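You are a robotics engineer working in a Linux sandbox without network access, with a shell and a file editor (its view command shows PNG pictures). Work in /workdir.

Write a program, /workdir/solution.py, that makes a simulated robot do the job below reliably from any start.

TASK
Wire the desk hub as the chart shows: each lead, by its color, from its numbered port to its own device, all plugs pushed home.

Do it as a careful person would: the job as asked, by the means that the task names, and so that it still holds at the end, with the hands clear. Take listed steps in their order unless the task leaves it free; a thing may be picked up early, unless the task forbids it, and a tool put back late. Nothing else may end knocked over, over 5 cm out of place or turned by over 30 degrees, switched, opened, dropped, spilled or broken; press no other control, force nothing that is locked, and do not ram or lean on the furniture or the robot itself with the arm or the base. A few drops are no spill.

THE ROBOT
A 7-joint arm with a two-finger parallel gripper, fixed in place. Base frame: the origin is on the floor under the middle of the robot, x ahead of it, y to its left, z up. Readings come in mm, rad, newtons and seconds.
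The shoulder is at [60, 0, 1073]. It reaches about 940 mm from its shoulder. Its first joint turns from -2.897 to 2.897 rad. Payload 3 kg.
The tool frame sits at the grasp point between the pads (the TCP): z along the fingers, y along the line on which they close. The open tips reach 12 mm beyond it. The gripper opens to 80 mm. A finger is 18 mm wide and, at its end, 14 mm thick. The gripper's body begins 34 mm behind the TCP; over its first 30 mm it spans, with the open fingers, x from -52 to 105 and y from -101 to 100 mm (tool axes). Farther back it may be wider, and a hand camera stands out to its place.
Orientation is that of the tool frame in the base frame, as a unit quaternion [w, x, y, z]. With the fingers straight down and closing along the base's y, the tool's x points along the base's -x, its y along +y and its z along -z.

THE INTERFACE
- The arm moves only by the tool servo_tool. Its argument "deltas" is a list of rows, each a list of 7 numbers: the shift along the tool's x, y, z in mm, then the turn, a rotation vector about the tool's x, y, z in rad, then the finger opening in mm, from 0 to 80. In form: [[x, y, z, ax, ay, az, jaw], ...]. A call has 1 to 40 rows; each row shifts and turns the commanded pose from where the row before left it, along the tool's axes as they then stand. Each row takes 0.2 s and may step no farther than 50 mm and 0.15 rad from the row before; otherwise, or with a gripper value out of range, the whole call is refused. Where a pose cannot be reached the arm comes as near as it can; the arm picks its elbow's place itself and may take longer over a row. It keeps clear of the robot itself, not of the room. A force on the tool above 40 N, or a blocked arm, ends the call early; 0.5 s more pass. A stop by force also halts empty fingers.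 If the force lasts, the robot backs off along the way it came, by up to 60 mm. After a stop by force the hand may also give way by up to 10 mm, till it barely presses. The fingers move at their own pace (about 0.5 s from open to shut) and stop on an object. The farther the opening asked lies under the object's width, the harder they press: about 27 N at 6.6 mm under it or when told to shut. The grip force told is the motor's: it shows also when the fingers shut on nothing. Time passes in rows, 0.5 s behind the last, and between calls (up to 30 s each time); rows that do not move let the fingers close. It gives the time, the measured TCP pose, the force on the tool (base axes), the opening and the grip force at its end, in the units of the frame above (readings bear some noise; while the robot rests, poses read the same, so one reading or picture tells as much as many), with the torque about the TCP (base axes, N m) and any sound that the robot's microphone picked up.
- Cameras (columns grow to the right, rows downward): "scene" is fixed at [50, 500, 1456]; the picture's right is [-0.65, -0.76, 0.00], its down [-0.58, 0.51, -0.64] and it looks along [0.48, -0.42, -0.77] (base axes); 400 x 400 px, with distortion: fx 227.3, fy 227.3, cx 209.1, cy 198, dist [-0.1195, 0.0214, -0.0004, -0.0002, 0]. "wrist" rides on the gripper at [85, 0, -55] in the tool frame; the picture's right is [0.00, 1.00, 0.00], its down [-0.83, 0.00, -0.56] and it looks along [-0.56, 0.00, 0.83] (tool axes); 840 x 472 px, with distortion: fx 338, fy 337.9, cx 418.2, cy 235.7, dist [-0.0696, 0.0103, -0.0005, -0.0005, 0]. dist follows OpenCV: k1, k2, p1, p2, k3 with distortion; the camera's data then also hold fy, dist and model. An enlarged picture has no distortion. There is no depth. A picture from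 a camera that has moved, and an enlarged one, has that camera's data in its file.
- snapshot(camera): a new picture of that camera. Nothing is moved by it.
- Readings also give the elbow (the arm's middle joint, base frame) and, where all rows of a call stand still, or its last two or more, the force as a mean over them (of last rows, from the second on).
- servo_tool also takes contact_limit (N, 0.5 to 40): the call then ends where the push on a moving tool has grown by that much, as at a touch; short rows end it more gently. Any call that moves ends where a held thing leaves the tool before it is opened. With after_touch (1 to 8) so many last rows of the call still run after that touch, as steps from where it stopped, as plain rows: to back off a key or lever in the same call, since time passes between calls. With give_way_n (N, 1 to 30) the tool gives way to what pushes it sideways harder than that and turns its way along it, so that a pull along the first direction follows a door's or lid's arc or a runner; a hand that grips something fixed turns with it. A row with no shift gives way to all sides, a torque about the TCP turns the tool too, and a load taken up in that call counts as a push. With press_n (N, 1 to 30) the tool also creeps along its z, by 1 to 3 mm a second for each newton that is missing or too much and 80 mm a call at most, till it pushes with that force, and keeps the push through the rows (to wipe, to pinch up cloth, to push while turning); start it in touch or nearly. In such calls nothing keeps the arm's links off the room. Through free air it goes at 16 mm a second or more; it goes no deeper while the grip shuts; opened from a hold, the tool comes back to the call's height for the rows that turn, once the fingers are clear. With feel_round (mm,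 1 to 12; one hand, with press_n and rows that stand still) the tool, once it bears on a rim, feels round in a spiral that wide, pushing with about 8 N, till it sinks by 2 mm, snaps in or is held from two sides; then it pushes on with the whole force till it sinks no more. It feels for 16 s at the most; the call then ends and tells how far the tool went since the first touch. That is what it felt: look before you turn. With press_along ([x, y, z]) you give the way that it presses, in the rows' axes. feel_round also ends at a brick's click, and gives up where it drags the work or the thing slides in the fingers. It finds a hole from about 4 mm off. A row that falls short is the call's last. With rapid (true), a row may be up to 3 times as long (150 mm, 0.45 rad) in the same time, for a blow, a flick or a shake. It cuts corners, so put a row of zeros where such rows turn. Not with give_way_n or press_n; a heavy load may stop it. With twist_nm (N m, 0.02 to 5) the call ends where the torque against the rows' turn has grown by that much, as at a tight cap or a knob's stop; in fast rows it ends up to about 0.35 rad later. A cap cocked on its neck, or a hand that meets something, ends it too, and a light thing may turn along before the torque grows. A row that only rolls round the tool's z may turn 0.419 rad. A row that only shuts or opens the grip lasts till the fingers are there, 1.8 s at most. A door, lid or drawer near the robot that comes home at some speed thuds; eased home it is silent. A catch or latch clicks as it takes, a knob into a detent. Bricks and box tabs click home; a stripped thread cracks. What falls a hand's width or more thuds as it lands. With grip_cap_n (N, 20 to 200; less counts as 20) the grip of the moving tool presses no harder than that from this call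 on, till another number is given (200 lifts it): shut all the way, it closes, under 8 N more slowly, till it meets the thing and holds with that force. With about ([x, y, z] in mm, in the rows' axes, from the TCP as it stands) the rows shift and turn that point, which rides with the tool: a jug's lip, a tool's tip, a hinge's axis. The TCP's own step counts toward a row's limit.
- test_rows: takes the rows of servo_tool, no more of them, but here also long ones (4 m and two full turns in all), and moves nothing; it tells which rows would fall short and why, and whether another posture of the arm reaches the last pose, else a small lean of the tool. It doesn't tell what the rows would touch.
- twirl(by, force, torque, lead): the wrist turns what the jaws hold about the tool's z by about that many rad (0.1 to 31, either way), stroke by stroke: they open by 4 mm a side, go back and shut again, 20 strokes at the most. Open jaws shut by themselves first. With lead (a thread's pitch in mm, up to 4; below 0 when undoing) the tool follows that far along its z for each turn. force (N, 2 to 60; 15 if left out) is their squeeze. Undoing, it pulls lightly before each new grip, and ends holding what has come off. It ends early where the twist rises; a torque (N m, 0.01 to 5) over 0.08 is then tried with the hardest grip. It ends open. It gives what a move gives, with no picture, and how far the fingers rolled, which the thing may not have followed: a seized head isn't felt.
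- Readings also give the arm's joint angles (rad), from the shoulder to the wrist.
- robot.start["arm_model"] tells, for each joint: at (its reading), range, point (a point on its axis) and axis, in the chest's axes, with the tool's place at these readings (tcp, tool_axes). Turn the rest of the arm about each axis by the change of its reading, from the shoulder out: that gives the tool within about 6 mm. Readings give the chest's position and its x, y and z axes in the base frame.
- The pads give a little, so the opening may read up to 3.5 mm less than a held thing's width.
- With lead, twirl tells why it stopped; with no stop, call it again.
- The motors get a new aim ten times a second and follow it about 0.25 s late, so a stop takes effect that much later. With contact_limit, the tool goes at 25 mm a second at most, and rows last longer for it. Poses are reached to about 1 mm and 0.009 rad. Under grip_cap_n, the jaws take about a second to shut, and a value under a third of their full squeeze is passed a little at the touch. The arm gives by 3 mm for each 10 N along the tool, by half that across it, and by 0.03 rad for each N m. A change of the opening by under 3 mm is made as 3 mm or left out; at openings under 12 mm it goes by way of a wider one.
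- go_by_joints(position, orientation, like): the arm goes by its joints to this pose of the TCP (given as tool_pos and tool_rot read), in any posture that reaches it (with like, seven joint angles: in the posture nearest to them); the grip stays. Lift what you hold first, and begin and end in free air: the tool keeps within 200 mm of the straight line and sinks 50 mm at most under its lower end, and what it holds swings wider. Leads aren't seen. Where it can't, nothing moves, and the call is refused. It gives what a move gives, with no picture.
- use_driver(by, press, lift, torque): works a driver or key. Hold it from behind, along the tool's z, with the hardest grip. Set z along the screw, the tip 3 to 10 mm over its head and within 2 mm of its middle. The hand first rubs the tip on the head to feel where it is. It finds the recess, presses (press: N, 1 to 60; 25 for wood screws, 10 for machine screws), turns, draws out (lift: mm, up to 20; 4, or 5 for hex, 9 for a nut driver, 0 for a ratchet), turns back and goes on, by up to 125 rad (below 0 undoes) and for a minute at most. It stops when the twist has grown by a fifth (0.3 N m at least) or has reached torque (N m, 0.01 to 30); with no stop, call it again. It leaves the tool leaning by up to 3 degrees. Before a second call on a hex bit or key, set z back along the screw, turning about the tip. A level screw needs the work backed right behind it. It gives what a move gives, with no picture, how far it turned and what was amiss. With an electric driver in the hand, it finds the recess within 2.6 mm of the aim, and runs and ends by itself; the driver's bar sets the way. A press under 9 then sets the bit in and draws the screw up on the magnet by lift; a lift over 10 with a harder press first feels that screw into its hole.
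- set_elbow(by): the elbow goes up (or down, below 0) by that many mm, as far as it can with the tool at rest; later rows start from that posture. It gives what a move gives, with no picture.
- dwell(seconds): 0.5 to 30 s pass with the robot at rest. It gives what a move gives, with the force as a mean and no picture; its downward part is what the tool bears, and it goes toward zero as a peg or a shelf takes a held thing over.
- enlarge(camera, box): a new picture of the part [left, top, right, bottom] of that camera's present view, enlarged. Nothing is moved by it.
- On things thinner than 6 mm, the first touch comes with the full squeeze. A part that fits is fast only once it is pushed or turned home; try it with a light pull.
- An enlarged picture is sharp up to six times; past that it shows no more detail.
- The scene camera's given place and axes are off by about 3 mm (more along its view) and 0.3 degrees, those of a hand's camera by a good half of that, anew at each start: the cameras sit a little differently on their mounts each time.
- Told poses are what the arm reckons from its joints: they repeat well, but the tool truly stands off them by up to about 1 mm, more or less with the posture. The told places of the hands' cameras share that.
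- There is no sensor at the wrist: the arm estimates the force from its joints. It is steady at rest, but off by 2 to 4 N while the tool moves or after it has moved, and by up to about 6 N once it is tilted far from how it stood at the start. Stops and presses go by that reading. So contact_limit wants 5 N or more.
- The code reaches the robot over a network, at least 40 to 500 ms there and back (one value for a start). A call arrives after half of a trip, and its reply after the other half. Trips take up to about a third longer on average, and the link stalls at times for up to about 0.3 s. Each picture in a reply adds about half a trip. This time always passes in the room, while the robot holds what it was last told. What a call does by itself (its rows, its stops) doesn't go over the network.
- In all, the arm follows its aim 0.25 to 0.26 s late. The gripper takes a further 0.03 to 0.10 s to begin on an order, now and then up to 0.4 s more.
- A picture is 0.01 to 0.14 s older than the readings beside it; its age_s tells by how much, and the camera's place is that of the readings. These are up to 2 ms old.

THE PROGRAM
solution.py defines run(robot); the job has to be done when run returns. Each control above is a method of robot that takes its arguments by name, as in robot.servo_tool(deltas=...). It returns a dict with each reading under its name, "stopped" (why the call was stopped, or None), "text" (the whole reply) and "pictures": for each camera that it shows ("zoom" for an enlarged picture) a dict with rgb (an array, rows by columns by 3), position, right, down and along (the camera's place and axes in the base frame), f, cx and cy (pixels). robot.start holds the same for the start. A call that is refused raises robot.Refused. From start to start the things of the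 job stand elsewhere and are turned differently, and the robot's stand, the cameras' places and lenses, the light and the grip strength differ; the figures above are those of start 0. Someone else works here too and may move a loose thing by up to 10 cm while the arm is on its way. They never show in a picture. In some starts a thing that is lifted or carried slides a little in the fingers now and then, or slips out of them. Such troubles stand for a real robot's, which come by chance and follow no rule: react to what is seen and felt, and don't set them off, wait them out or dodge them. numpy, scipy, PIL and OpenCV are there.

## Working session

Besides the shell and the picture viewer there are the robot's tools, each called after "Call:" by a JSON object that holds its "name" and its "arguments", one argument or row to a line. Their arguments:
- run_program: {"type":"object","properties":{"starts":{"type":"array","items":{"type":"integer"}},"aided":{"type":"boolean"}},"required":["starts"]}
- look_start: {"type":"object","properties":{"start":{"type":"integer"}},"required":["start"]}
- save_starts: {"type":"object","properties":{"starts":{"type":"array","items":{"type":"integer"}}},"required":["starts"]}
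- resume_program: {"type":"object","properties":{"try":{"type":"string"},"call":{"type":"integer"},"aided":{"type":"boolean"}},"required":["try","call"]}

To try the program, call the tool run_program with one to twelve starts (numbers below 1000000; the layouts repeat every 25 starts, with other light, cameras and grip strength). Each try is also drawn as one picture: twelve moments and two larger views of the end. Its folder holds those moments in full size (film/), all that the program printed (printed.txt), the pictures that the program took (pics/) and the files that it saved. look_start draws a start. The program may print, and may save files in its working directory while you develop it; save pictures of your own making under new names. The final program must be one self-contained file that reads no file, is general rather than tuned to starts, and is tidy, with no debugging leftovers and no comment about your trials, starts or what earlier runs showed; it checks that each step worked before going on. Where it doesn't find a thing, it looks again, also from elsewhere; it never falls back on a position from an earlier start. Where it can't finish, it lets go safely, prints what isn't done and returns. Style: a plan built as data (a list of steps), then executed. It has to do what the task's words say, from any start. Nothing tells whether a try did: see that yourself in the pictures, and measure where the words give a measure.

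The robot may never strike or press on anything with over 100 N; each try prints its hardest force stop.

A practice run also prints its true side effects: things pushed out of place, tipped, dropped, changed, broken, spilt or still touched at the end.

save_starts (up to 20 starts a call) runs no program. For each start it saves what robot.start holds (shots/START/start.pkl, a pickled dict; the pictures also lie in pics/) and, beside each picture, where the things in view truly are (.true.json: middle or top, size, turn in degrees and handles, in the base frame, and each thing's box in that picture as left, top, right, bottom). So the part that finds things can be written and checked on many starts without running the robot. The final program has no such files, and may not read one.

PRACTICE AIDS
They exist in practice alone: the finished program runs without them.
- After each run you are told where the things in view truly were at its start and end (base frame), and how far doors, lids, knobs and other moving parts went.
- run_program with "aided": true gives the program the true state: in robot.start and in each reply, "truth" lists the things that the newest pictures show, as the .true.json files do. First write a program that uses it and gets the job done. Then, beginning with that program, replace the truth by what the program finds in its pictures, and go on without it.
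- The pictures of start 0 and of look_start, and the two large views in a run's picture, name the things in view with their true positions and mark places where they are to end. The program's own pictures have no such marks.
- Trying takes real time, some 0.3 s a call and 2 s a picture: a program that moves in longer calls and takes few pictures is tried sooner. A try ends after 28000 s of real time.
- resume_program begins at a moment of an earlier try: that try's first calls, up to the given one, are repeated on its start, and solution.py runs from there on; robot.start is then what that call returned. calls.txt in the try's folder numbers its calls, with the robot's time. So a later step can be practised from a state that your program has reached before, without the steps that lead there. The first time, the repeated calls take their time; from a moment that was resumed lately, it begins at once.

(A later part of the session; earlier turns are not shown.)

Call:
{"name": "resume_program", "arguments": {
  "try": "022_start35",
  "call": 540,
  "aided": true
}}

```text
start 35: the program ran to its end; ended at 942 s after 48 calls; force stops 0; side effects: none; picture: runs/030_start35/film.png
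truly, at the start (base frame, mm): red lead middle [189.0, 396.0, 742.0]; red wide plug middle [243.0, 506.0, 745.0], turned -12.0 degrees; red small plug middle [185.0, 518.0, 745.0], turned -12.0 degrees; yellow lead middle [-18.0, 469.0, 742.0]; yellow wide plug middle [9.0, 590.0, 745.0], turned 1.0 degrees; yellow small plug middle [-51.0, 587.0, 745.0], turned 1.0 degrees; white lead middle [66.0, 494.0, 742.0]; white wide plug middle [123.0, 604.0, 745.0], turned -13.0 degrees; white small plug middle [65.0, 618.0, 745.0], turned -13.0 degrees; green lead middle [544.0, 439.0, 742.0]; green wide plug middle [519.0, 559.0, 745.0], turned -2.0 degrees; green small plug middle [579.0, 556.0, 745.0], turned -2.0 degrees; orange lead middle [267.0, 496.0, 742.0]; orange wide plug middle [249.0, 622.0, 745.0], turned -34.0 degrees; orange small plug middle [298.0, 588.0, 745.0], turned -34.0 degrees; blue lead middle [483.0, 502.0, 742.0]
truly, at the end (base frame, mm): red lead middle [47.0, 542.0, 757.0]; red wide plug middle [175.0, 640.0, 776.0], turned 0.0 degrees; red small plug middle [-81.0, 639.0, 776.0], turned 1.0 degrees; yellow lead middle [-16.0, 443.0, 742.0]; yellow wide plug middle [9.0, 590.0, 745.0], turned 1.0 degrees; yellow small plug middle [-99.0, 521.0, 745.0], turned 9.0 degrees; white lead middle [91.0, 461.0, 742.0]; white wide plug middle [123.0, 603.0, 745.0], turned -7.0 degrees; white small plug middle [51.0, 552.0, 745.0], turned -15.0 degrees; green lead middle [352.0, 527.0, 755.0]; green wide plug middle [277.0, 640.0, 776.0], turned 0.0 degrees; green small plug middle [425.0, 639.0, 776.0], turned 0.0 degrees; orange lead middle [452.0, 544.0, 756.0]; orange wide plug middle [345.0, 640.0, 775.0], turned 0.0 degrees; orange small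 plug middle [513.0, 639.0, 776.0], turned 1.0 degrees; blue lead middle [449.0, 552.0, 756.0]
0 True
```

Call:
{"name": "resume_program", "arguments": {
  "try": "022_start46",
  "call": 392,
  "aided": true
}}

```text
start 46: the program ran to its end; ended at 1274 s after 316 calls; force stops 0; side effects: none; picture: runs/031_start46/film.png
truly, at the start (base frame, mm): red lead middle [509.0, 171.0, 742.0]; red wide plug middle [598.0, 256.0, 745.0], turned -32.0 degrees; red small plug middle [547.0, 287.0, 745.0], turned -32.0 degrees; yellow lead middle [267.0, 238.0, 742.0]; yellow wide plug middle [388.0, 260.0, 745.0], turned -65.0 degrees; yellow small plug middle [362.0, 314.0, 745.0], turned -65.0 degrees; white lead middle [392.0, 334.0, 743.0]; white wide plug middle [489.0, 412.0, 745.0], turned -31.0 degrees; white small plug middle [438.0, 443.0, 745.0], turned -31.0 degrees; green lead middle [744.0, -79.0, 742.0]; green wide plug middle [769.0, 42.0, 745.0], turned -26.0 degrees; green small plug middle [822.0, 14.0, 745.0], turned -26.0 degrees; orange lead middle [598.0, 60.0, 743.0]; orange wide plug middle [597.0, 183.0, 745.0], turned -14.0 degrees; orange small plug middle [656.0, 169.0, 745.0], turned -14.0 degrees; blue lead middle [582.0, 45.0, 744.0]
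truly, at the end (base frame, mm): red lead middle [415.0, 351.0, 757.0]; red wide plug middle [577.0, 329.0, 776.0], turned -45.0 degrees; yellow lead middle [208.0, 275.0, 742.0]; yellow wide plug middle [332.0, 303.0, 745.0], turned -66.0 degrees; yellow small plug middle [298.0, 348.0, 745.0], turned -75.0 degrees; white lead middle [331.0, 342.0, 743.0]; white wide plug middle [468.0, 375.0, 745.0], turned -64.0 degrees; white small plug middle [414.0, 379.0, 745.0], turned -63.0 degrees; green lead middle [688.0, -154.0, 742.0]; green wide plug middle [704.0, -23.0, 745.0], turned -14.0 degrees; green small plug middle [758.0, -65.0, 745.0], turned -23.0 degrees; orange lead middle [683.0, 95.0, 762.0]; blue lead middle [707.0, 68.0, 754.0]; blue wide plug middle [553.0, 176.0, 750.0], turned 63.0 degrees; wiring chart middle [817.0, 363.0, 912.0], turned -54.0 degrees
0 False
1 False
2 False
```

Call:
{"name": "resume_program", "arguments": {
  "try": "022_start42",
  "call": 529,
  "aided": true
}}

```text
start 42: the program ran to its end; ended at 1131 s after 135 calls; force stops 0; side effects: none; picture: runs/032_start42/film.png
truly, at the start (base frame, mm): red lead middle [308.0, 414.0, 744.0]; red wide plug middle [297.0, 539.0, 745.0], turned 15.0 degrees; red small plug middle [242.0, 513.0, 745.0], turned 18.0 degrees; yellow lead middle [-6.0, 488.0, 742.0]; yellow wide plug middle [-7.0, 612.0, 745.0], turned 14.0 degrees; yellow small plug middle [-65.0, 595.0, 745.0], turned 14.0 degrees; white lead middle [50.0, 494.0, 744.0]; white wide plug middle [119.0, 586.0, 745.0], turned -18.0 degrees; white small plug middle [71.0, 625.0, 745.0], turned -18.0 degrees; green lead middle [554.0, 390.0, 742.0]; green wide plug middle [579.0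, 511.0, 745.0], turned -26.0 degrees; green small plug middle [632.0, 483.0, 745.0], turned -26.0 degrees; orange lead middle [389.0, 504.0, 746.0]; orange wide plug middle [338.0, 613.0, 745.0], turned 12.0 degrees; orange small plug middle [397.0, 625.0, 745.0], turned 12.0 degrees; blue lead middle [386.0, 398.0, 742.0]
truly, at the end (base frame, mm): red lead middle [105.0, 542.0, 757.0]; red wide plug middle [225.0, 640.0, 776.0], turned 0.0 degrees; yellow lead middle [146.0, 543.0, 751.0]; yellow wide plug middle [293.0, 640.0, 777.0], turned 0.0 degrees; white lead middle [176.0, 532.0, 754.0]; white wide plug middle [258.0, 640.0, 775.0], turned -4.0 degrees; white small plug middle [145.0, 640.0, 776.0], turned 0.0 degrees; green lead middle [404.0, 525.0, 756.0]; green wide plug middle [329.0, 639.0, 775.0], turned 4.0 degrees; green small plug middle [475.0, 639.0, 776.0], turned 0.0 degrees; orange lead middle [480.0, 527.0, 757.0]; orange wide plug middle [395.0, 640.0, 776.0], turned 0.0 degrees; orange small plug middle [563.0, 639.0, 776.0], turned 0.0 degrees; blue lead middle [509.0, 550.0, 756.0]; blue wide plug middle [362.0, 640.0, 776.0], turned 1.0 degrees; wiring chart middle [325.0, 841.0, 912.0], turned -1.0 degrees
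0 False
1 True
```

```bash
cd /workdir && python3 sm.py 030 35; python3 sm.py 031 46; python3 sm.py 032 42
```

```text
== 35
7 orange>port6 (-106,23,8@-0 m.009) b20t20y0 w18.6 x
23 orange>port6 (-106,24,7@0 m.010) b20t9y0S w16.0 H[-2,1.7,2.4,p-0,e0.80] OK
== 46
7 blue>port5 (-101,-38,9@46 m.014) b20t20y0 w19.0 x
23 blue>port5 (-102,-37,9@46 m.013) b20t9y0S w18.7 straighten lay_down x
45 blue>port5 (-143,8,9@100 m.013) b20t20y0 w19.0 x
63 blue>port5 (-144,8,8@100 m.013) b20t9y0S w18.6 straighten lay_down x
87 blue>port5 (-143,7,9@102 m.016 dip6) b20t14y0 w19.0 x
105 blue>port5 (-143,8,9@101 m.012) b20t9y0S w18.7 straighten lay_down x
129 blue>port5 (-144,8,9@104 m.014 dip6) b20t14y0 w19.0 x
147 blue>port5 (-144,8,9@103 m.013 dip7) b20t9y0S w18.7 straighten lay_down x
171 blue>port5 (-144,8,9@104 m.014 dip6) b20t14y0 w19.0 x
189 blue>port5 (-144,8,9@104 m.013 dip6) b20t9y0S w18.9 straighten lay_down x
213 blue>port5 (-144,8,9@105 m.013) b20t14y0 w19.0 x
232 blue>port5 (-144,8,9@104 m.013 dip7) b20t9y0S w18.5 straighten lay_down x
256 blue>port5 (-144,8,9@104 m.012 dip6) b20t14y0 w18.9 x
274 blue>port5 (-145,8,9@103 m.012 dip8) b20t9y0S w18.7 straighten lay_down x
298 blue>port5 (-144,8,9@105 m.012 dip7) b20t14y0 w18.9 x
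== 42
7 yellow>port3 (-103,48,8@-20 m.017) b20t20y0 w18.9 x
23 yellow>port3 (-102,49,8@-19 m.015) b20t9y0S w18.6 straighten POSTPONED
39 yellow>port3 (-102,48,8@-19 m.015) b20t20y0 PULL#51 [-217,195@-39 -180,232 c12.7 w2.4 x
62 yellow>port3 (-97,50,7@-26 m.014) b28t20y0 w18.6 x
78 yellow>port3 (-98,50,8@-26 m.016) b20t9y0S w18.6 straighten lay_down x
100 yellow>port3 (-137,3,6@-92 m.004 dip23) b20t4y0 w17.0 MISS feel OK
```

```bash
cd /workdir && ls && wc -l src/* && cat lg.sh build.sh expb.py
```

```text
build.sh
dev.py
e1.py
ed.py
exp1.py
exp2.py
exp3.py
exp4.py
exp5.py
exp6.py
exp7.py
exp8.py
exp8b.py
exp9.py
expb.py
explib.py
held.pkl
ik.py
lg.sh
lib0.py
mont.py
mp.py
pics
pv.py
rigs.pkl
runs
shots
show.py
show2.py
sm.py
solution.py
src
src_010
src_011
src_014
src_015
src_017
src_022
start0
swing.pkl
t1.py
t10.py
t11.py
t12.py
t13.py
t14.py
t15.py
t16.py
t16b.py
t17.py
t18.py
t19.py
t2.py
t20.py
t21.py
t22.py
t23.py
t24.py
t3.py
t4.py
t5.py
t6.py
t7.py
t8.py
t9.py
t_chart.py
t_chart0.py
t_hue.py
t_mask.py
t_plug.py
t_rig.py
t_seg.py
t_spot.py
tab.py
tmp_a.py
view
x1.py
x2.py
x3.py
x4.py
  220 src/a_base.py
   58 src/b2_fit.py
   31 src/b_rig.py
   62 src/c_chart.py
   36 src/d2_hand.py
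  107 src/d3_map.py
  204 src/d_leads.py
  146 src/e_arm.py
  235 src/f_grip.py
  570 src/g_job.py
  116 src/z_dev.py
 1785 total
#!/bin/bash
# lg.sh RUN from to : log lines between call numbers
awk -v a=$2 -v b=$3 '{ if (match($0,/#[0-9]+/)) n=substr($0,RSTART+1,RLENGTH-1)+0; if ($1!="truth") m=n; if (m>=a && m<=b) print }' runs/$1/log.txt | cut -c1-${4:-200}
#!/bin/bash
# build.sh [final]
cd /workdir; cat src/a_base.py src/b_rig.py src/b2_fit.py src/c_chart.py src/d_leads.py src/d2_hand.py src/d3_map.py src/e_arm.py src/f_grip.py src/g_job.py > solution.py
[ "$1" = final ] || cat src/z_dev.py >> solution.py
python3 -c "import ast;ast.parse(open('solution.py').read())" && wc -l solution.py
# expb.py body.py RUNDIR:call[:seated,...] ... : dev build whose run() resumes with the logged rig frame
import sys,pickle,subprocess,re,numpy as np
subprocess.run(['./build.sh','final'],stdout=subprocess.DEVNULL); S={}
for a in sys.argv[2:]:
    r,n=a.split(':'); n=int(n); E=[e for e in pickle.load(open(f'runs/{r}/log.pkl','rb')) if 'frame' in e]; e=min(E,key=lambda e:abs(e['n']-n))
    L=open(f'runs/{r}/log.txt').read().split('\n'); seated=set(); plugs={}; hold=None
    for l in L:
        m=re.search(r'#(\d+)',l)
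        if m and int(m[1])>n and not l.strip().startswith('truth'): break
        if m:=re.match(r'> #\d+ (?:connect|set_aside) \[ (\w+)>(\w+)',l): cur=(m[1],m[2])
        if 'connect  -> True' in l: seated.add(cur)
        if 'note_plugs' in l:
            for m in re.finditer(r'\[(\w+) (\w+)\]:Plug\(\w+ \[\s*(\S+)\s+(\S+)\s+(\S+?)\s*\]@(\S+)',l): plugs[m[1],m[2]]=[float(x) for x in m.groups()[2:]]
        if m:=re.search(r'(?:plug_in|lay_down) \[ \S+ Hold\(b(\S+) a(\S+) t(\S+) y0(S?)',l): hold=(float(m[1]),float(m[2]),float(m[3]),0.,bool(m[4]))
    clock=float([l for l in open(f'runs/{r}/calls.txt') if l.split()[0]==str(n)][0].split()[1])
    S[a]=dict(clock=clock,frame=[x.tolist() for x in e['frame']],mount=[x.tolist() for x in e['mount']],seated=sorted(seated),plugs=plugs,cur=cur,hold=hold)
src=open('solution.py').read()+f'''
STATES={S!r}
SOCK={{s.name.replace(' ',''):s for s in SOCKETS}}
def resume(robot):
    name,s=min(STATES.items(),key=lambda kv:abs(kv[1]['clock']-robot.start.get('clock',0)))
    job=Job(robot); arm=job.arm; arm.frame=Pose(*map(np.array,s['frame'])); arm.mount=Pose(*map(np.array,s['mount']))
    job.seated={{Connect(c,SOCK[k]) for c,k in s['seated']}}; job.pushed=set(job.seated); arm.sounds['snap']=len(job.seated)
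    job.plugs={{k:Plug(k[0],level_pose(v[:3],np.radians(v[3])),PLUG_WIDTHS[k[1]],0) for k,v in s['plugs'].items() if all(k!=d.plug for d in job.seated)}}
    if robot.start['gripper_force']>5: arm.jaw=0.0
    return name,job,Connect(s['cur'][0],SOCK[s['cur'][1]]),s['hold'] and Hold(*s['hold'])
def truth_of(job,step):
    for t in job.arm.robot.snapshot(camera='wrist')['truth']:
        if t['name']==f'{{step.color}} {{step.socket.end}} plug': return job.arm.frame.inverse().apply(t['centre']).round(1),round(np.degrees(wrap(np.radians(t['yaw']+90)-job.arm.frame.yaw))),t['tilt']
'''+open(sys.argv[1]).read()+open('src/z_dev.py').read()
open('solution.py','w').write(src); print({k:(v['clock'],v['cur'],v['hold']) for k,v in S.items()})
```

```bash
cd /workdir && cat src/g_job.py
```

```text
# ---------------------------------------------------------------- the plan


@dataclass(frozen=True)
class Connect:
    """Push a lead's plug home in a socket."""
    color: str
    socket: Socket

    def __str__(self):
        return f"{self.color} lead into {self.socket.name}"

    @property
    def plug(self):
        return self.color, self.socket.end


@dataclass(frozen=True)
class SetAside:
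    """Lay the plug of a later step where no cord will come to lie on it."""
    step: Connect
    place: Pose


def future_cord(sockets):
    """The places over which a lead will run once it joins two sockets."""
    t, (a, b) = np.linspace(0, 1, 60)[:, None], (cord_start(level_pose(s.centre)) for s in sockets)
    arcs = [a + (b - a) * t * (0.6 + 0.4 * t * (3 - 2 * t)) - 4 * t * (1 - t) * [depth, 0] for depth in range(20, 200, 10)]
    arc = min(arcs, key=lambda arc: abs(np.linalg.norm(np.diff(arc, axis=0), axis=1).sum() - CORD_LENGTH))
    return np.vstack([np.linspace(a * [0, 1], a, 8, endpoint=False), arc, np.linspace(b, b * [0, 1], 8)[1:]])


def hindrance(cord, plug):
    """How much a cord would hinder taking a plug; most where it runs along it."""
    x, y, _ = plug.pose.inverse().apply(np.c_[cord, np.zeros(len(cord))]).T
    lengths = np.hypot(np.gradient(x), np.gradient(y)) + 2 * np.abs(np.gradient(x))
    return np.sum(lengths * np.exp(-((x + 18) / 32) ** 2 - (y / 28) ** 2)) / 50


def order_steps(wiring, plugs):
    """The connections, in an order that lays few cords over waiting plugs and carries no plug across its fellow."""
    covers = {(a, b): sum(hindrance(future_cord(wiring[a]), plug) for plug in plugs.values() if plug.color == b)
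              for a, b in permutations(wiring, 2)}
    steps = []
    for color in min(permutations(wiring), key=lambda order: sum(covers[pair] for pair in combinations(order, 2))):
        right, left = sorted(wiring[color], key=lambda socket: socket.y)
        ys = [plug.pose.p[1] for plug in plugs.values() if plug.color == color] or [0]
        leftward = left.y + right.y > 2 * np.mean(ys)
        steps += [Connect(color, socket) for socket in ((left, right) if leftward else (right, left))]
    return steps


def half_lead(pose):
    """The places that a loose plug and the straight cord behind it cover."""
    parts = grid([0, -15, -30], [-7, 7], [0]), grid(np.arange(-40, -200, -8), [0], [0])
    return pose.apply(np.vstack([part.reshape(-1, 3) for part in parts]))[:, :2]


def nearest(points, others):
    return np.linalg.norm(np.reshape(points, (-1, 1, 2)) - np.reshape(others, (-1, 2)), axis=-1).min(initial=np.inf)


def place_options(arm, step, pose, other_socket, cords, others):
    """Where a step's plug may wait for its turn, with the cost of each place.

    By then these cords are laid, the other loose plugs have these poses, and the lead's other end may be in a socket.
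    """
    lying, waiting = [half_lead(other) for other in others], [middle_of(other)[:2] for other in others]
    middles = grid(np.arange(-225, -50, 15), pose.p[1] + np.arange(-120, 121, 15), [PLUG_HEIGHT / 2]).reshape(-1, 3)
    middles = middles[(middles[:, 1] > -335) & (np.linalg.norm(middles - middle_of(pose), axis=1) > 25)]
    options = []
    for place in [pose] + [pose_about(middle, np.clip(pose.yaw, -0.3, 0.3)) for middle in middles]:
        middle = middle_of(place)[:2]
        cost = (max((54 if other_socket else 42) - nearest(middle, cords), 0) ** 2 / 40
                + max(34 - nearest(middle, lying), 0) ** 2 / 40 + max(30 - nearest(half_lead(place), waiting), 0) / 5)
        if place is not pose:
            cost += 1.5 + np.linalg.norm(place.p - pose.p) / 100 + max(-195 - middle[0], 0) / 20
        options.append((cost, place))

    def will_do(place):
        poses = [place, swung(middle_of(place), other_socket.centre).shifted(x=15)] if other_socket else [place]
        return all(can_take(arm, taken, step.socket) for taken in poses)

    best = sorted(options[1:], key=lambda option: option[0])[:70]
    return [(options[0][0] + 8 * (not will_do(pose)), pose)] + [option for option in best if will_do(option[1])]


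def plan_asides(arm, steps, plugs):
    """Which plugs have to be moved first, and where to, so that each lies free when its turn comes."""
    poses, asides = {key: on_desk(plug.pose) for key, plug in plugs.items()}, []
    leads = list(zip(steps[::2], steps[1::2]))
    for turn, lead in reversed(list(enumerate(leads))):
        if any(step.plug not in poses for step in lead):
            continue
        cords = [future_cord([step.socket for step in earlier]) for earlier in leads[:turn]]
        others = [pose for key, pose in poses.items() if key[0] != lead[0].color]
        now = [poses[step.plug] for step in lead]
        side = np.sign(now[0].inverse().apply(now[1].p)[1])

        def cost(pair):
            (cost_a, a), (cost_b, b) = pair
            spacing = min(side * a.inverse().apply(middle_of(b))[1], -side * b.inverse().apply(middle_of(a))[1])
            return cost_a + cost_b + max(50 - spacing, 0) ** 2 / 30 + max(np.linalg.norm(a.p - b.p) - 110, 0) / 15

        pair = min(product(*(place_options(arm, step, pose, socket, cords, others)
                             for step, pose, socket in zip(lead, now, (None, lead[0].socket)))), key=cost)
        moves = [(nearest(middle_of(place)[:2], half_lead(now[1 - i])), SetAside(lead[i], place))
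                 for i, (_, place) in enumerate(pair) if place is not now[i]]
        for _, aside in sorted(moves, key=lambda move: -move[0]):
            asides.append(aside)
            poses[aside.step.plug] = aside.place
    return asides


def make_plan(arm, wiring, plugs):
    steps = order_steps(wiring, plugs)
    return plan_asides(arm, steps, plugs) + steps


# ---------------------------------------------------------------- the job


class Postponed(Exception):
    """A step has to wait until others have changed how the leads lie."""


def attempt(action, step, times):
    """Try a step up to so many times; True once it has worked."""
    try:
        return any(action(step) for _ in range(times))
    except Postponed:
        return False


class Job:
    def __init__(self, robot):
        self.arm = Arm(robot)
        self.plugs = {}  # Each loose plug, by color and end, as it was last seen.
        self.pushed = set()  # Steps whose plug has been at its socket.
        self.seated = set()  # Those of them that are done.
        self.failures = Counter()  # Per step, how many rounds of attempts have come to nothing.
        self.setbacks = Counter()  # Per step, how often its plug was too hard to get at.
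        self.pulled = defaultdict(list)  # Per step, the places where its cord was taken to free the plug.
        self.pops_checked = 0

    @property
    def filled(self):
        return [step.socket for step in self.seated]

    # Getting to know the desk.

    def find_rig(self):
        """Look around for the hub, then measure the row of sockets; True once the arm works in rig axes."""
        arm = self.arm
        arm.leave_mast()
        start = heading(arm.pose.p - SHOULDER)
        for turn in (None, 20, -25, 50, -60, -95, -130, 90):
            if turn is None:
                view = View(arm.robot.start["pictures"]["wrist"])
            else:
                azimuth = np.clip(start + np.radians(turn) * (1 if start >= 0 else -1), -2.3, 1.8)
                arm.frame = STILL
                arm.travel(hand_round_base(azimuth, 400, 1063, 10))
                view = arm.picture()
            contrast, rough = spot_hub(view)
            if contrast > 0.18 and self.measure_rig(rough):
                return True
        return False

    def measure_rig(self, rough):
        arm = self.arm
        arm.frame = rough
        stations = [(-150, 0, 240, 0, 20), (-110, 230, 140, 0, 20), (-110, 110, 140, -35, 20), (-110, 0, 140, 0, 20),
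                    (-110, -110, 140, 35, 20), (-110, -230, 140, 0, 20)]
        views = []
        for x, y, z, yaw, tilt in stations:
            arm.travel(hand_pose([x, y, z], np.radians(yaw), tilt))
            views.append(arm.picture())
        shift, darkness = search_rig([view.moved(rough) for view in views[1::2]])
        if darkness < 0.25:
            return False
        arm.frame = rough @ shift
        for _ in range(2):
            arm.frame, arm.mount, seen = fit_rig(views, arm.frame, arm.mount)
        return len(seen) >= 10

    def read_wiring(self):
        for x, y, z, tilt in ((-190, 0, 330, 40), (-130, 50, 330, 42), (-130, -50, 300, 45), (-220, 0, 360, 35)):
            self.arm.travel(hand_pose([x, y, z], 0, tilt))
            wiring = read_chart(self.arm.look())
            if wiring:
                return wiring
        return None

    def look_from(self, x, y, z, target_x):
        """A view of the desk with the camera at about this place, moved into the arm's range if need be."""
        arm = self.arm
        outward = np.r_[(arm.frame.R.T @ (arm.frame.apply([x, y, z]) - SHOULDER))[:2], 0]
        ways = (outward / np.linalg.norm(outward), np.array([0, 1, 0]))
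        for shift, way in product(sorted(range(-300, 200, 10), key=abs), ways):
            place = [x, y, z] + shift * way
            tilt = np.clip(np.degrees(np.arctan2(target_x - place[0], z)) - 24, -15, 25)
            station = hand_pose(place, 0, tilt) @ level_pose(-CAMERA_PLACE)
            station = station.shifted(z=max(0, 155 - station.p[2]) if station.p[0] > -70 else 0)
            if station.apply([[0, 0, 0], [0, 0, -WRIST_BACK]])[:, 0].max() < 15 and arm.reaches(station, 15):
                arm.travel(station)
                break
        return arm.look()

    def sweep(self, rows, lanes):
        """Views of the desk from high up, row by row."""
        if self.arm.jaw < 70:
            self.arm.set_jaw(80)
        lanes = sorted(lanes, reverse=bool(self.arm.pose.p[1] > np.mean(lanes)))
        return [LeadView(self.look_from(x, y, 285, x + 100), self.filled)
                for i, x in enumerate(rows) for y in lanes[::(-1) ** i]]

    def survey(self, rows):
        """Look over the whole desk and note where the loose plugs are; returns the views."""
        looks = self.sweep(rows, np.linspace(-320, 380, 6))
        for color in COLORS:
            self.note_plugs(looks, color, WORK_LOW, WORK_HIGH)
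        return looks

    def note_plugs(self, looks, color, low, high):
        """Find a lead's loose plugs, tell them apart by width and former place, and return them."""
        loose = [(color, end) for end in PLUG_WIDTHS if all(step.plug != (color, end) for step in self.seated)]
        plugs = loose and find_plugs(looks, color, [PLUG_WIDTHS[end] for _, end in loose], low, high)[:len(loose)]
        if not plugs:
            return {}

        def doubt(plug, key):
            moved = np.linalg.norm(plug.pose.p - self.plugs[key].pose.p) if key in self.plugs else np.inf
            return abs(plug.width - PLUG_WIDTHS[key[1]]) + min(moved / 15, 1.5)

        pairs = zip(*linear_sum_assignment([[doubt(plug, key) for key in loose] for plug in plugs]))
        found = {loose[j]: plugs[i] for i, j in pairs}
        self.plugs.update(found)
        return found

    def expect(self, step, pose):
        """Note where a step's plug should lie after it was moved."""
        self.plugs[step.plug] = Plug(step.color, on_desk(pose), step.socket.plug_width, 0.0)

    def locate(self, step):
        """Look closely at a step's plug, or search the desk for it; returns it, or None, and the last views."""
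        survey = None
        for _ in range(5):
            if step.plug not in self.plugs:
                if survey:
                    break
                survey = self.survey((-150, -320))
                continue
            x, y, _ = place = middle_of(self.plugs[step.plug].pose)
            side = 90 if self.arm.pose.p[1] > y else -90
            looks = [LeadView(self.look_from(x + dx, y + dy, 205, x - 5), self.filled)
                     for dx, dy in ((-115, side), (-30, 0), (-115, -side))]
            plug = self.note_plugs(looks, step.color, *desk_round(place, 180)).get(step.plug)
            if not plug:
                del self.plugs[step.plug]
            elif np.linalg.norm(middle_of(plug.pose) - place) < 45:
                return plug, looks
        return None, survey or looks

    def other_end(self, step):
        """The pose of the other plug of a step's lead, or None if it isn't known."""
        poses = [level_pose(done.socket.centre) for done in self.seated if done.color == step.color]
        poses += [plug.pose for key, plug in self.plugs.items() if key[0] == step.color and key != step.plug]
        return poses[0] if poses else None

    def check_seats(self):
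        """Look at the plugs that were put in; strike off those that are gone and push home those that came loose."""
        sounds = self.arm.sounds
        self.pops_checked = sounds["pop"]
        lanes = np.linspace(-255, 255, 4)[::-1 if self.arm.pose.p[1] > 0 else 1]
        gaps = {}
        for lane in lanes:
            steps = [step for step in self.pushed if min(lanes, key=lambda y: abs(y - step.socket.y + 1)) == lane]
            if steps:
                look = LeadView(self.look_from(-55, lane, 225, -30))
                gaps.update({step: stand_out(look, step.color, step.socket) for step in steps})
        present = {step for step, gap in gaps.items() if gap is not None}
        for step in self.seated - present:
            self.expect(step, level_pose([-40, step.socket.y, 0]))
        self.seated = present
        for step in sorted(present, key=gaps.get, reverse=True)[:3]:
            snap_missing = sounds["snap"] - sounds["pop"] < len(self.seated)
            if gaps[step] > (1.5 if snap_missing else 5.5):
                self.reseat(step, min(gaps[step], 8))
        return gaps

    # The steps.

    def set_aside(self, aside):
        """One attempt at moving a plug to its waiting place; True if it is seen to lie there already."""
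        step, place = aside.step, aside.place
        plug, looks = self.locate(step)
        if plug and np.linalg.norm(middle_of(plug.pose) - middle_of(place)) < 18:
            return True
        taken = self.take(step, plug, looks,
                          lambda hold: 0 if has_access(self.arm, place @ hold.hand, 28, self.filled) else np.inf)
        if taken:
            self.lay_down(step, taken[0], place, ASIDE_Z)
        return False

    def connect(self, step):
        """One attempt at a connection: take the plug and push it home, or else bring it to a better place."""
        plug, looks = self.locate(step)
        taken = self.take(step, plug, looks, lambda hold: 0 if seat_pose(self.arm, step.socket, hold.dipped(plug.dip)) else 6)
        if not taken:
            return False
        hold, place = taken
        if not self.plug_in(step, hold.dipped(plug.dip)):
            desk = DeskMap(looks, step.color, plug, self.other_end(step))
            self.lay_down(step, hold, free_place(self.arm, desk, step.socket, hold, self.filled) or place, CARRY_Z)
            return False
        self.seated.add(step)
        del self.plugs[step.plug]
        self.let_go(step.socket.plug_width + 5)
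        return True

    # Getting at a plug.

    def take(self, step, plug, looks, drawback):
        """Grip a plug; returns the hold and the plug's pose, or None with the hand clear."""
        arm, width = self.arm, step.socket.plug_width
        if not plug:
            self.free_plug(step, None, looks, np.inf)
            return None
        place, middle = on_desk(plug.pose), middle_of(plug.pose)
        clutter, bulky = DeskMap(looks, step.color, plug, None, *desk_round(middle, 110)).round_plug()
        options = grip_options(width, plug.dip, shallow_cost=-2 if self.setbacks[step] == 1 else 3)
        hold, opening, crowd = choose_grip(arm, place, options, clutter, bulky, self.filled, drawback)
        if crowd + 1.5 * self.setbacks[step] > 3 + 2 * len(self.pulled[step]):
            looks = looks + self.sweep([-320], middle[1] + np.array([-140, 0, 140]))
            if self.free_plug(step, plug, looks, crowd):
                return None
        if crowd > (40 if self.failures[step] else 10):
            self.setbacks[step] += 1
            raise Postponed
        if self.hover(place @ hold.hand, opening) and self.is_still_there(plug) and self.grasp(place @ hold.hand):
            x, _, z = place.inverse().apply(arm.pose.p)
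            hold = replace(hold, back=-x, above=z, yaw=0.0)
            if self.holds(width):
                self.setbacks[step] = 0
                if is_covered(plug, hold, clutter):
                    place = place @ level_pose([-32, 0, 0])
                    arm.push(arm.aim.shifted(*place.R @ [-32, 0, 1.5]), step=8, contact_limit=TUG)
                return hold, place
            if 9 < arm.width < width + 3.5 and self.setbacks[step]:
                self.straighten(step, hold, DeskMap(looks, step.color, plug, self.other_end(step)))
                return None
        self.setbacks[step] += 1
        self.let_go(opening, warily=True)
        return None

    def straighten(self, step, hold, desk):
        """Draw the cord of a plug that lay on its edge taut, which takes out the kink that rolled it, and lay it down."""
        arm, anchored = self.arm, any(done.color == step.color for done in self.seated)
        poses = desk.fellow and (anchored or self.failures[step]) and choose_stretch(arm, desk, step.socket, hold, self.filled)
        if not poses:
            self.setbacks[step] += 1
            self.let_go(arm.width + 8, warily=True)
            raise Postponed
        near, taut, place = poses
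        if self.carry(arm.aim.shifted(z=15), near.shifted(z=15) @ hold.hand):
            arm.push(taut.shifted(z=15) @ hold.hand, step=3, contact_limit=5)
        stretched = on_desk(arm.pose @ hold.hand.inverse()) @ level_pose([-15, 0, 0])
        self.setbacks[step] = 0
        self.lay_down(step, hold, min(place, stretched, key=lambda pose: desk.span(pose.p[:2])), ASIDE_Z)

    def free_plug(self, step, plug, looks, crowd):
        """Pull a crowded plug by its cord to where it can be taken; False if no way is worth it.

        A plug that is hidden is traced from the lead's other end.
        """
        desk = DeskMap(looks, step.color, plug, self.other_end(step))
        if not plug and not desk.fellow:
            return False
        pose, cord = (plug.pose, desk.trace(plug.pose)) if plug else desk.trace_back()
        worth = min(2 + 1.5 * crowd, 18) + 6 * self.setbacks[step]
        pull = choose_pull(self.arm, desk, pose, cord, self.filled, self.pulled[step], worth)
        if not pull:
            self.setbacks[step] += not plug
            return False
        self.setbacks[step] = 0
        self.pulled[step].append(pull.start.apply([0, 0, 12])[:2])
        self.expect(step, self.draw_cord(pull) @ pose)
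        return True

    def draw_cord(self, pull):
        """Take a cord and draw it along; returns the motion that its plug is likely to have made."""
        arm, motion = self.arm, STILL
        if self.hover(pull.start, CORD_OPENING) and self.grasp(pull.start) and 0.8 < arm.width < 7:
            arm.push(pull.start.shifted(z=8), pull.end.shifted(z=8), step=5, contact_limit=0.8 * TUG)
            motion = on_desk(arm.pose) @ on_desk(pull.start).inverse()
            arm.push(arm.aim.shifted(z=-5), contact_limit=6)
        self.let_go(CORD_OPENING, warily=True)
        return motion

    def hover(self, hand, opening):
        self.arm.travel(hand.shifted(z=130))
        self.arm.jaw = opening
        return self.arm.move(hand.shifted(z=65))

    def is_still_there(self, plug):
        top = plug.pose.apply(grid(np.linspace(-BODY_LENGTH + 4, -4, 6), [-3, 0, 3], [5]))
        look = LeadView(self.arm.look())
        mask, weight, _ = look.view.sample(top, look.evidence(plug.color)).T
        return (weight * (1 - mask)).mean() < 0.4

    def grasp(self, hand):
        """Lower the fingers to a pose on the desk and shut them; False if they didn't get there."""
        arm = self.arm
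        if not arm.move(hand.shifted(z=16), step=15, within=1.2):
            return False
        arm.push(hand, step=2, contact_limit=6)
        lacking = arm.pose.p[2] - hand.p[2]
        if lacking > 2.8:
            return False
        if arm.reading["stopped"]:
            arm.push(hand.shifted(z=max(lacking, 0) + 0.6))
        arm.set_jaw(0)
        return True

    def holds(self, width):
        return abs(self.arm.width + PAD_GIVE - width) < 1.25

    def lay_down(self, step, hold, place, height):
        """Carry the held plug to a place, with the TCP at this height, and let it go there."""
        arm, hand = self.arm, place @ hold.hand
        if arm.width > 1:
            self.carry(arm.aim.shifted(z=height - arm.aim.p[2]), hand.shifted(z=height - hand.p[2]))
            arm.push(arm.aim.shifted(z=hand.p[2] + 0.5 - arm.aim.p[2]), step=4, contact_limit=6)
        self.expect(step, arm.pose @ hold.hand.inverse())
        self.let_go(max(arm.width + 8, 14))

    def let_go(self, opening, warily=False):
        """Open the fingers and draw the hand up and away from the faces; warily where a cord may have caught on them."""
        arm, limit = self.arm, {"contact_limit": 20} if warily else {}
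        arm.set_jaw(max(opening, arm.width))
        up = arm.aim.shifted(x=-8 if arm.aim.p[2] > SOCKET_Z else 0, z=30)
        arm.move(up, step=10, **limit)
        arm.move(Pose(np.array([min(up.p[0] - 20, -70), up.p[1], 150]), up.R), **limit)
        arm.set_jaw(80)

    # Putting a plug in.

    def carry(self, *poses):
        """Take the held plug along a path; False if it slips out or its cord holds it back."""
        arm = self.arm
        for pose in poses:
            for _ in range(3):
                start = arm.aim
                if arm.move(pose, step=20, contact_limit=TUG):
                    break
                if arm.width < 9:
                    return False
                if np.linalg.norm(arm.force) > 0.8 * TUG:
                    arm.push(between(arm.aim, start, min(1, 30 / (apart(arm.aim, start)[0] + 1))), step=10)
            else:
                return False
        return True

    def way_over(self, step, start, goal):
        """The hand's poses between two places; high, as far as the cord allows, where other plugs wait below."""
        fellow, way = self.other_end(step) or start, [start]
        ys = start.p[1], goal.p[1], fellow.p[1]
        if any(min(ys) - 20 < plug.pose.p[1] < max(ys) + 20 and plug.color != step.color for plug in self.plugs.values()):
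            for pose in (between(start, goal, share) for share in (0.25, 0.5, 0.75, 1)):
                span = np.linalg.norm(pose.p[:2] - cord_start(fellow))
                height = np.sqrt(np.clip((CORD_LENGTH - 40) ** 2 - span ** 2, CARRY_Z ** 2, HIGH_Z ** 2))
                way.append(pose.shifted(z=height - CARRY_Z))
        return [start] + [pose for pose in way[1:] if self.arm.reaches(pose)] + [goal]

    def plug_in(self, step, hold):
        """Carry the held plug to its socket and push it home; True once it has snapped in."""
        arm, socket = self.arm, step.socket
        seat = seat_pose(arm, socket, hold, 1.0)
        if not seat:
            return False
        raised = Pose(np.array([min(arm.aim.p[0], -85), arm.aim.p[1], CARRY_Z]), arm.aim.R)
        before = seat.shifted(x=-65) @ hold.hand
        way = self.way_over(step, raised, before.shifted(z=CARRY_Z - before.p[2]))
        if not self.carry(arm.aim.shifted(z=14), *way, seat.shifted(x=-33, z=22) @ hold.hand):
            return False
        for attempt in range(3):
            if not (self.carry(seat.shifted(x=-33, z=-7) @ hold.hand) and self.holds(socket.plug_width)):
                break
            home = self.line_up(step, seat, hold)
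            if not home:
                break
            arm.move(home.shifted(x=-socket.tip - 4), step=8, within=0.7)
            self.pushed.add(step)
            if self.push_home(home, feel=attempt > 0):
                return True
            arm.push(arm.aim.shifted(x=-25), step=4)
        if arm.width > 1:
            arm.move(arm.aim.shifted(x=-30, z=20), step=12, contact_limit=TUG)
        return False

    def line_up(self, step, seat, hold):
        """The hand's pose with the plug home, from a close-up of plug and socket; None if the plug is held askew."""
        arm, socket = self.arm, step.socket
        view, expected = arm.look(HAND_BOX), arm.pose @ hold.hand.inverse()
        held, middle = fit_held_plug(view, step.color, socket, expected), sight_socket(view, socket, 3.0)
        if not held:
            return None
        slip = expected.inverse() @ held
        home = Pose(seat.p if middle is None else (seat.p + 2 * middle) / 3, seat.R) @ held.inverse() @ arm.pose
        straight = abs(slip.p[0]) < 8 and abs(slip.p[2]) < 6.5 and apart(slip, STILL)[1] < np.radians(15)
        return home if straight and clearance(home, socket.plug_width) > -1 else None

    def push_home(self, home, feel):
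        """Push the held plug straight in, after feeling for the socket if so told; True once it snaps."""
        arm, snaps, rest = self.arm, self.arm.sounds["snap"], self.arm.force[0]
        if feel:
            arm.feel_round(10)
        for depth in (6, 11):
            push = max(rest - arm.force[0], 0)
            if push < 27:
                arm.push(Pose(np.r_[home.p[0] + depth, arm.aim.p[1:]], home.R), step=2, contact_limit=32 - push)
            if arm.sounds["snap"] > snaps:
                break
        if arm.force[0] < -7:
            arm.push(arm.aim.shifted(x=0.17 * (arm.force[0] + 5)))
        return arm.sounds["snap"] > snaps

    def reseat(self, step, gap):
        """Take a plug that stands out of its socket and push it home."""
        arm, hold = self.arm, Hold(26, 8, 29)
        opening = step.socket.plug_width + (5 if step.socket in PORTS else 18)
        home = (seat_pose(arm, step.socket, hold) or level_pose(step.socket.centre)) @ hold.hand
        arm.travel(home.shifted(x=-45, z=110))
        arm.jaw = opening
        if arm.move(home.shifted(x=-gap - 5, z=35)) and arm.move(home.shifted(x=-gap), step=4, contact_limit=6):
            arm.set_jaw(0)
            if self.holds(step.socket.plug_width):
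                self.push_home(home, feel=False)
        self.let_go(opening)

    def execute(self, plan):
        """Go through the plan, coming back to connections that failed or came undone; returns those still open."""
        for aside in (step for step in plan if isinstance(step, SetAside)):
            attempt(self.set_aside, aside, 3)
        waiting = connections = [step for step in plan if isinstance(step, Connect)]
        for _ in range(3 * len(connections)):
            step = min(waiting, key=self.failures.__getitem__)
            done = attempt(self.connect, step, 5)
            self.failures[step] += not done
            if self.arm.sounds["pop"] > self.pops_checked or len(self.seated) == len(connections) or step in self.pushed - self.seated:
                self.check_seats()
            waiting = [step for step in connections if step not in self.seated]
            if all(self.failures[step] >= 5 for step in waiting):
                break
        return waiting


def run(robot):
    job = Job(robot)
    wiring = job.find_rig() and job.read_wiring()
    if not wiring:
        print("Not done: the hub or its chart was not found; no lead is plugged in.")
        return
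    job.survey([-255])
    missing = job.execute(make_plan(job.arm, wiring, job.plugs))
    job.look_from(-230, 0, 330, -60)
    print("Not done: " + "; ".join(map(str, missing)) if missing else "All six leads are plugged in.")
```

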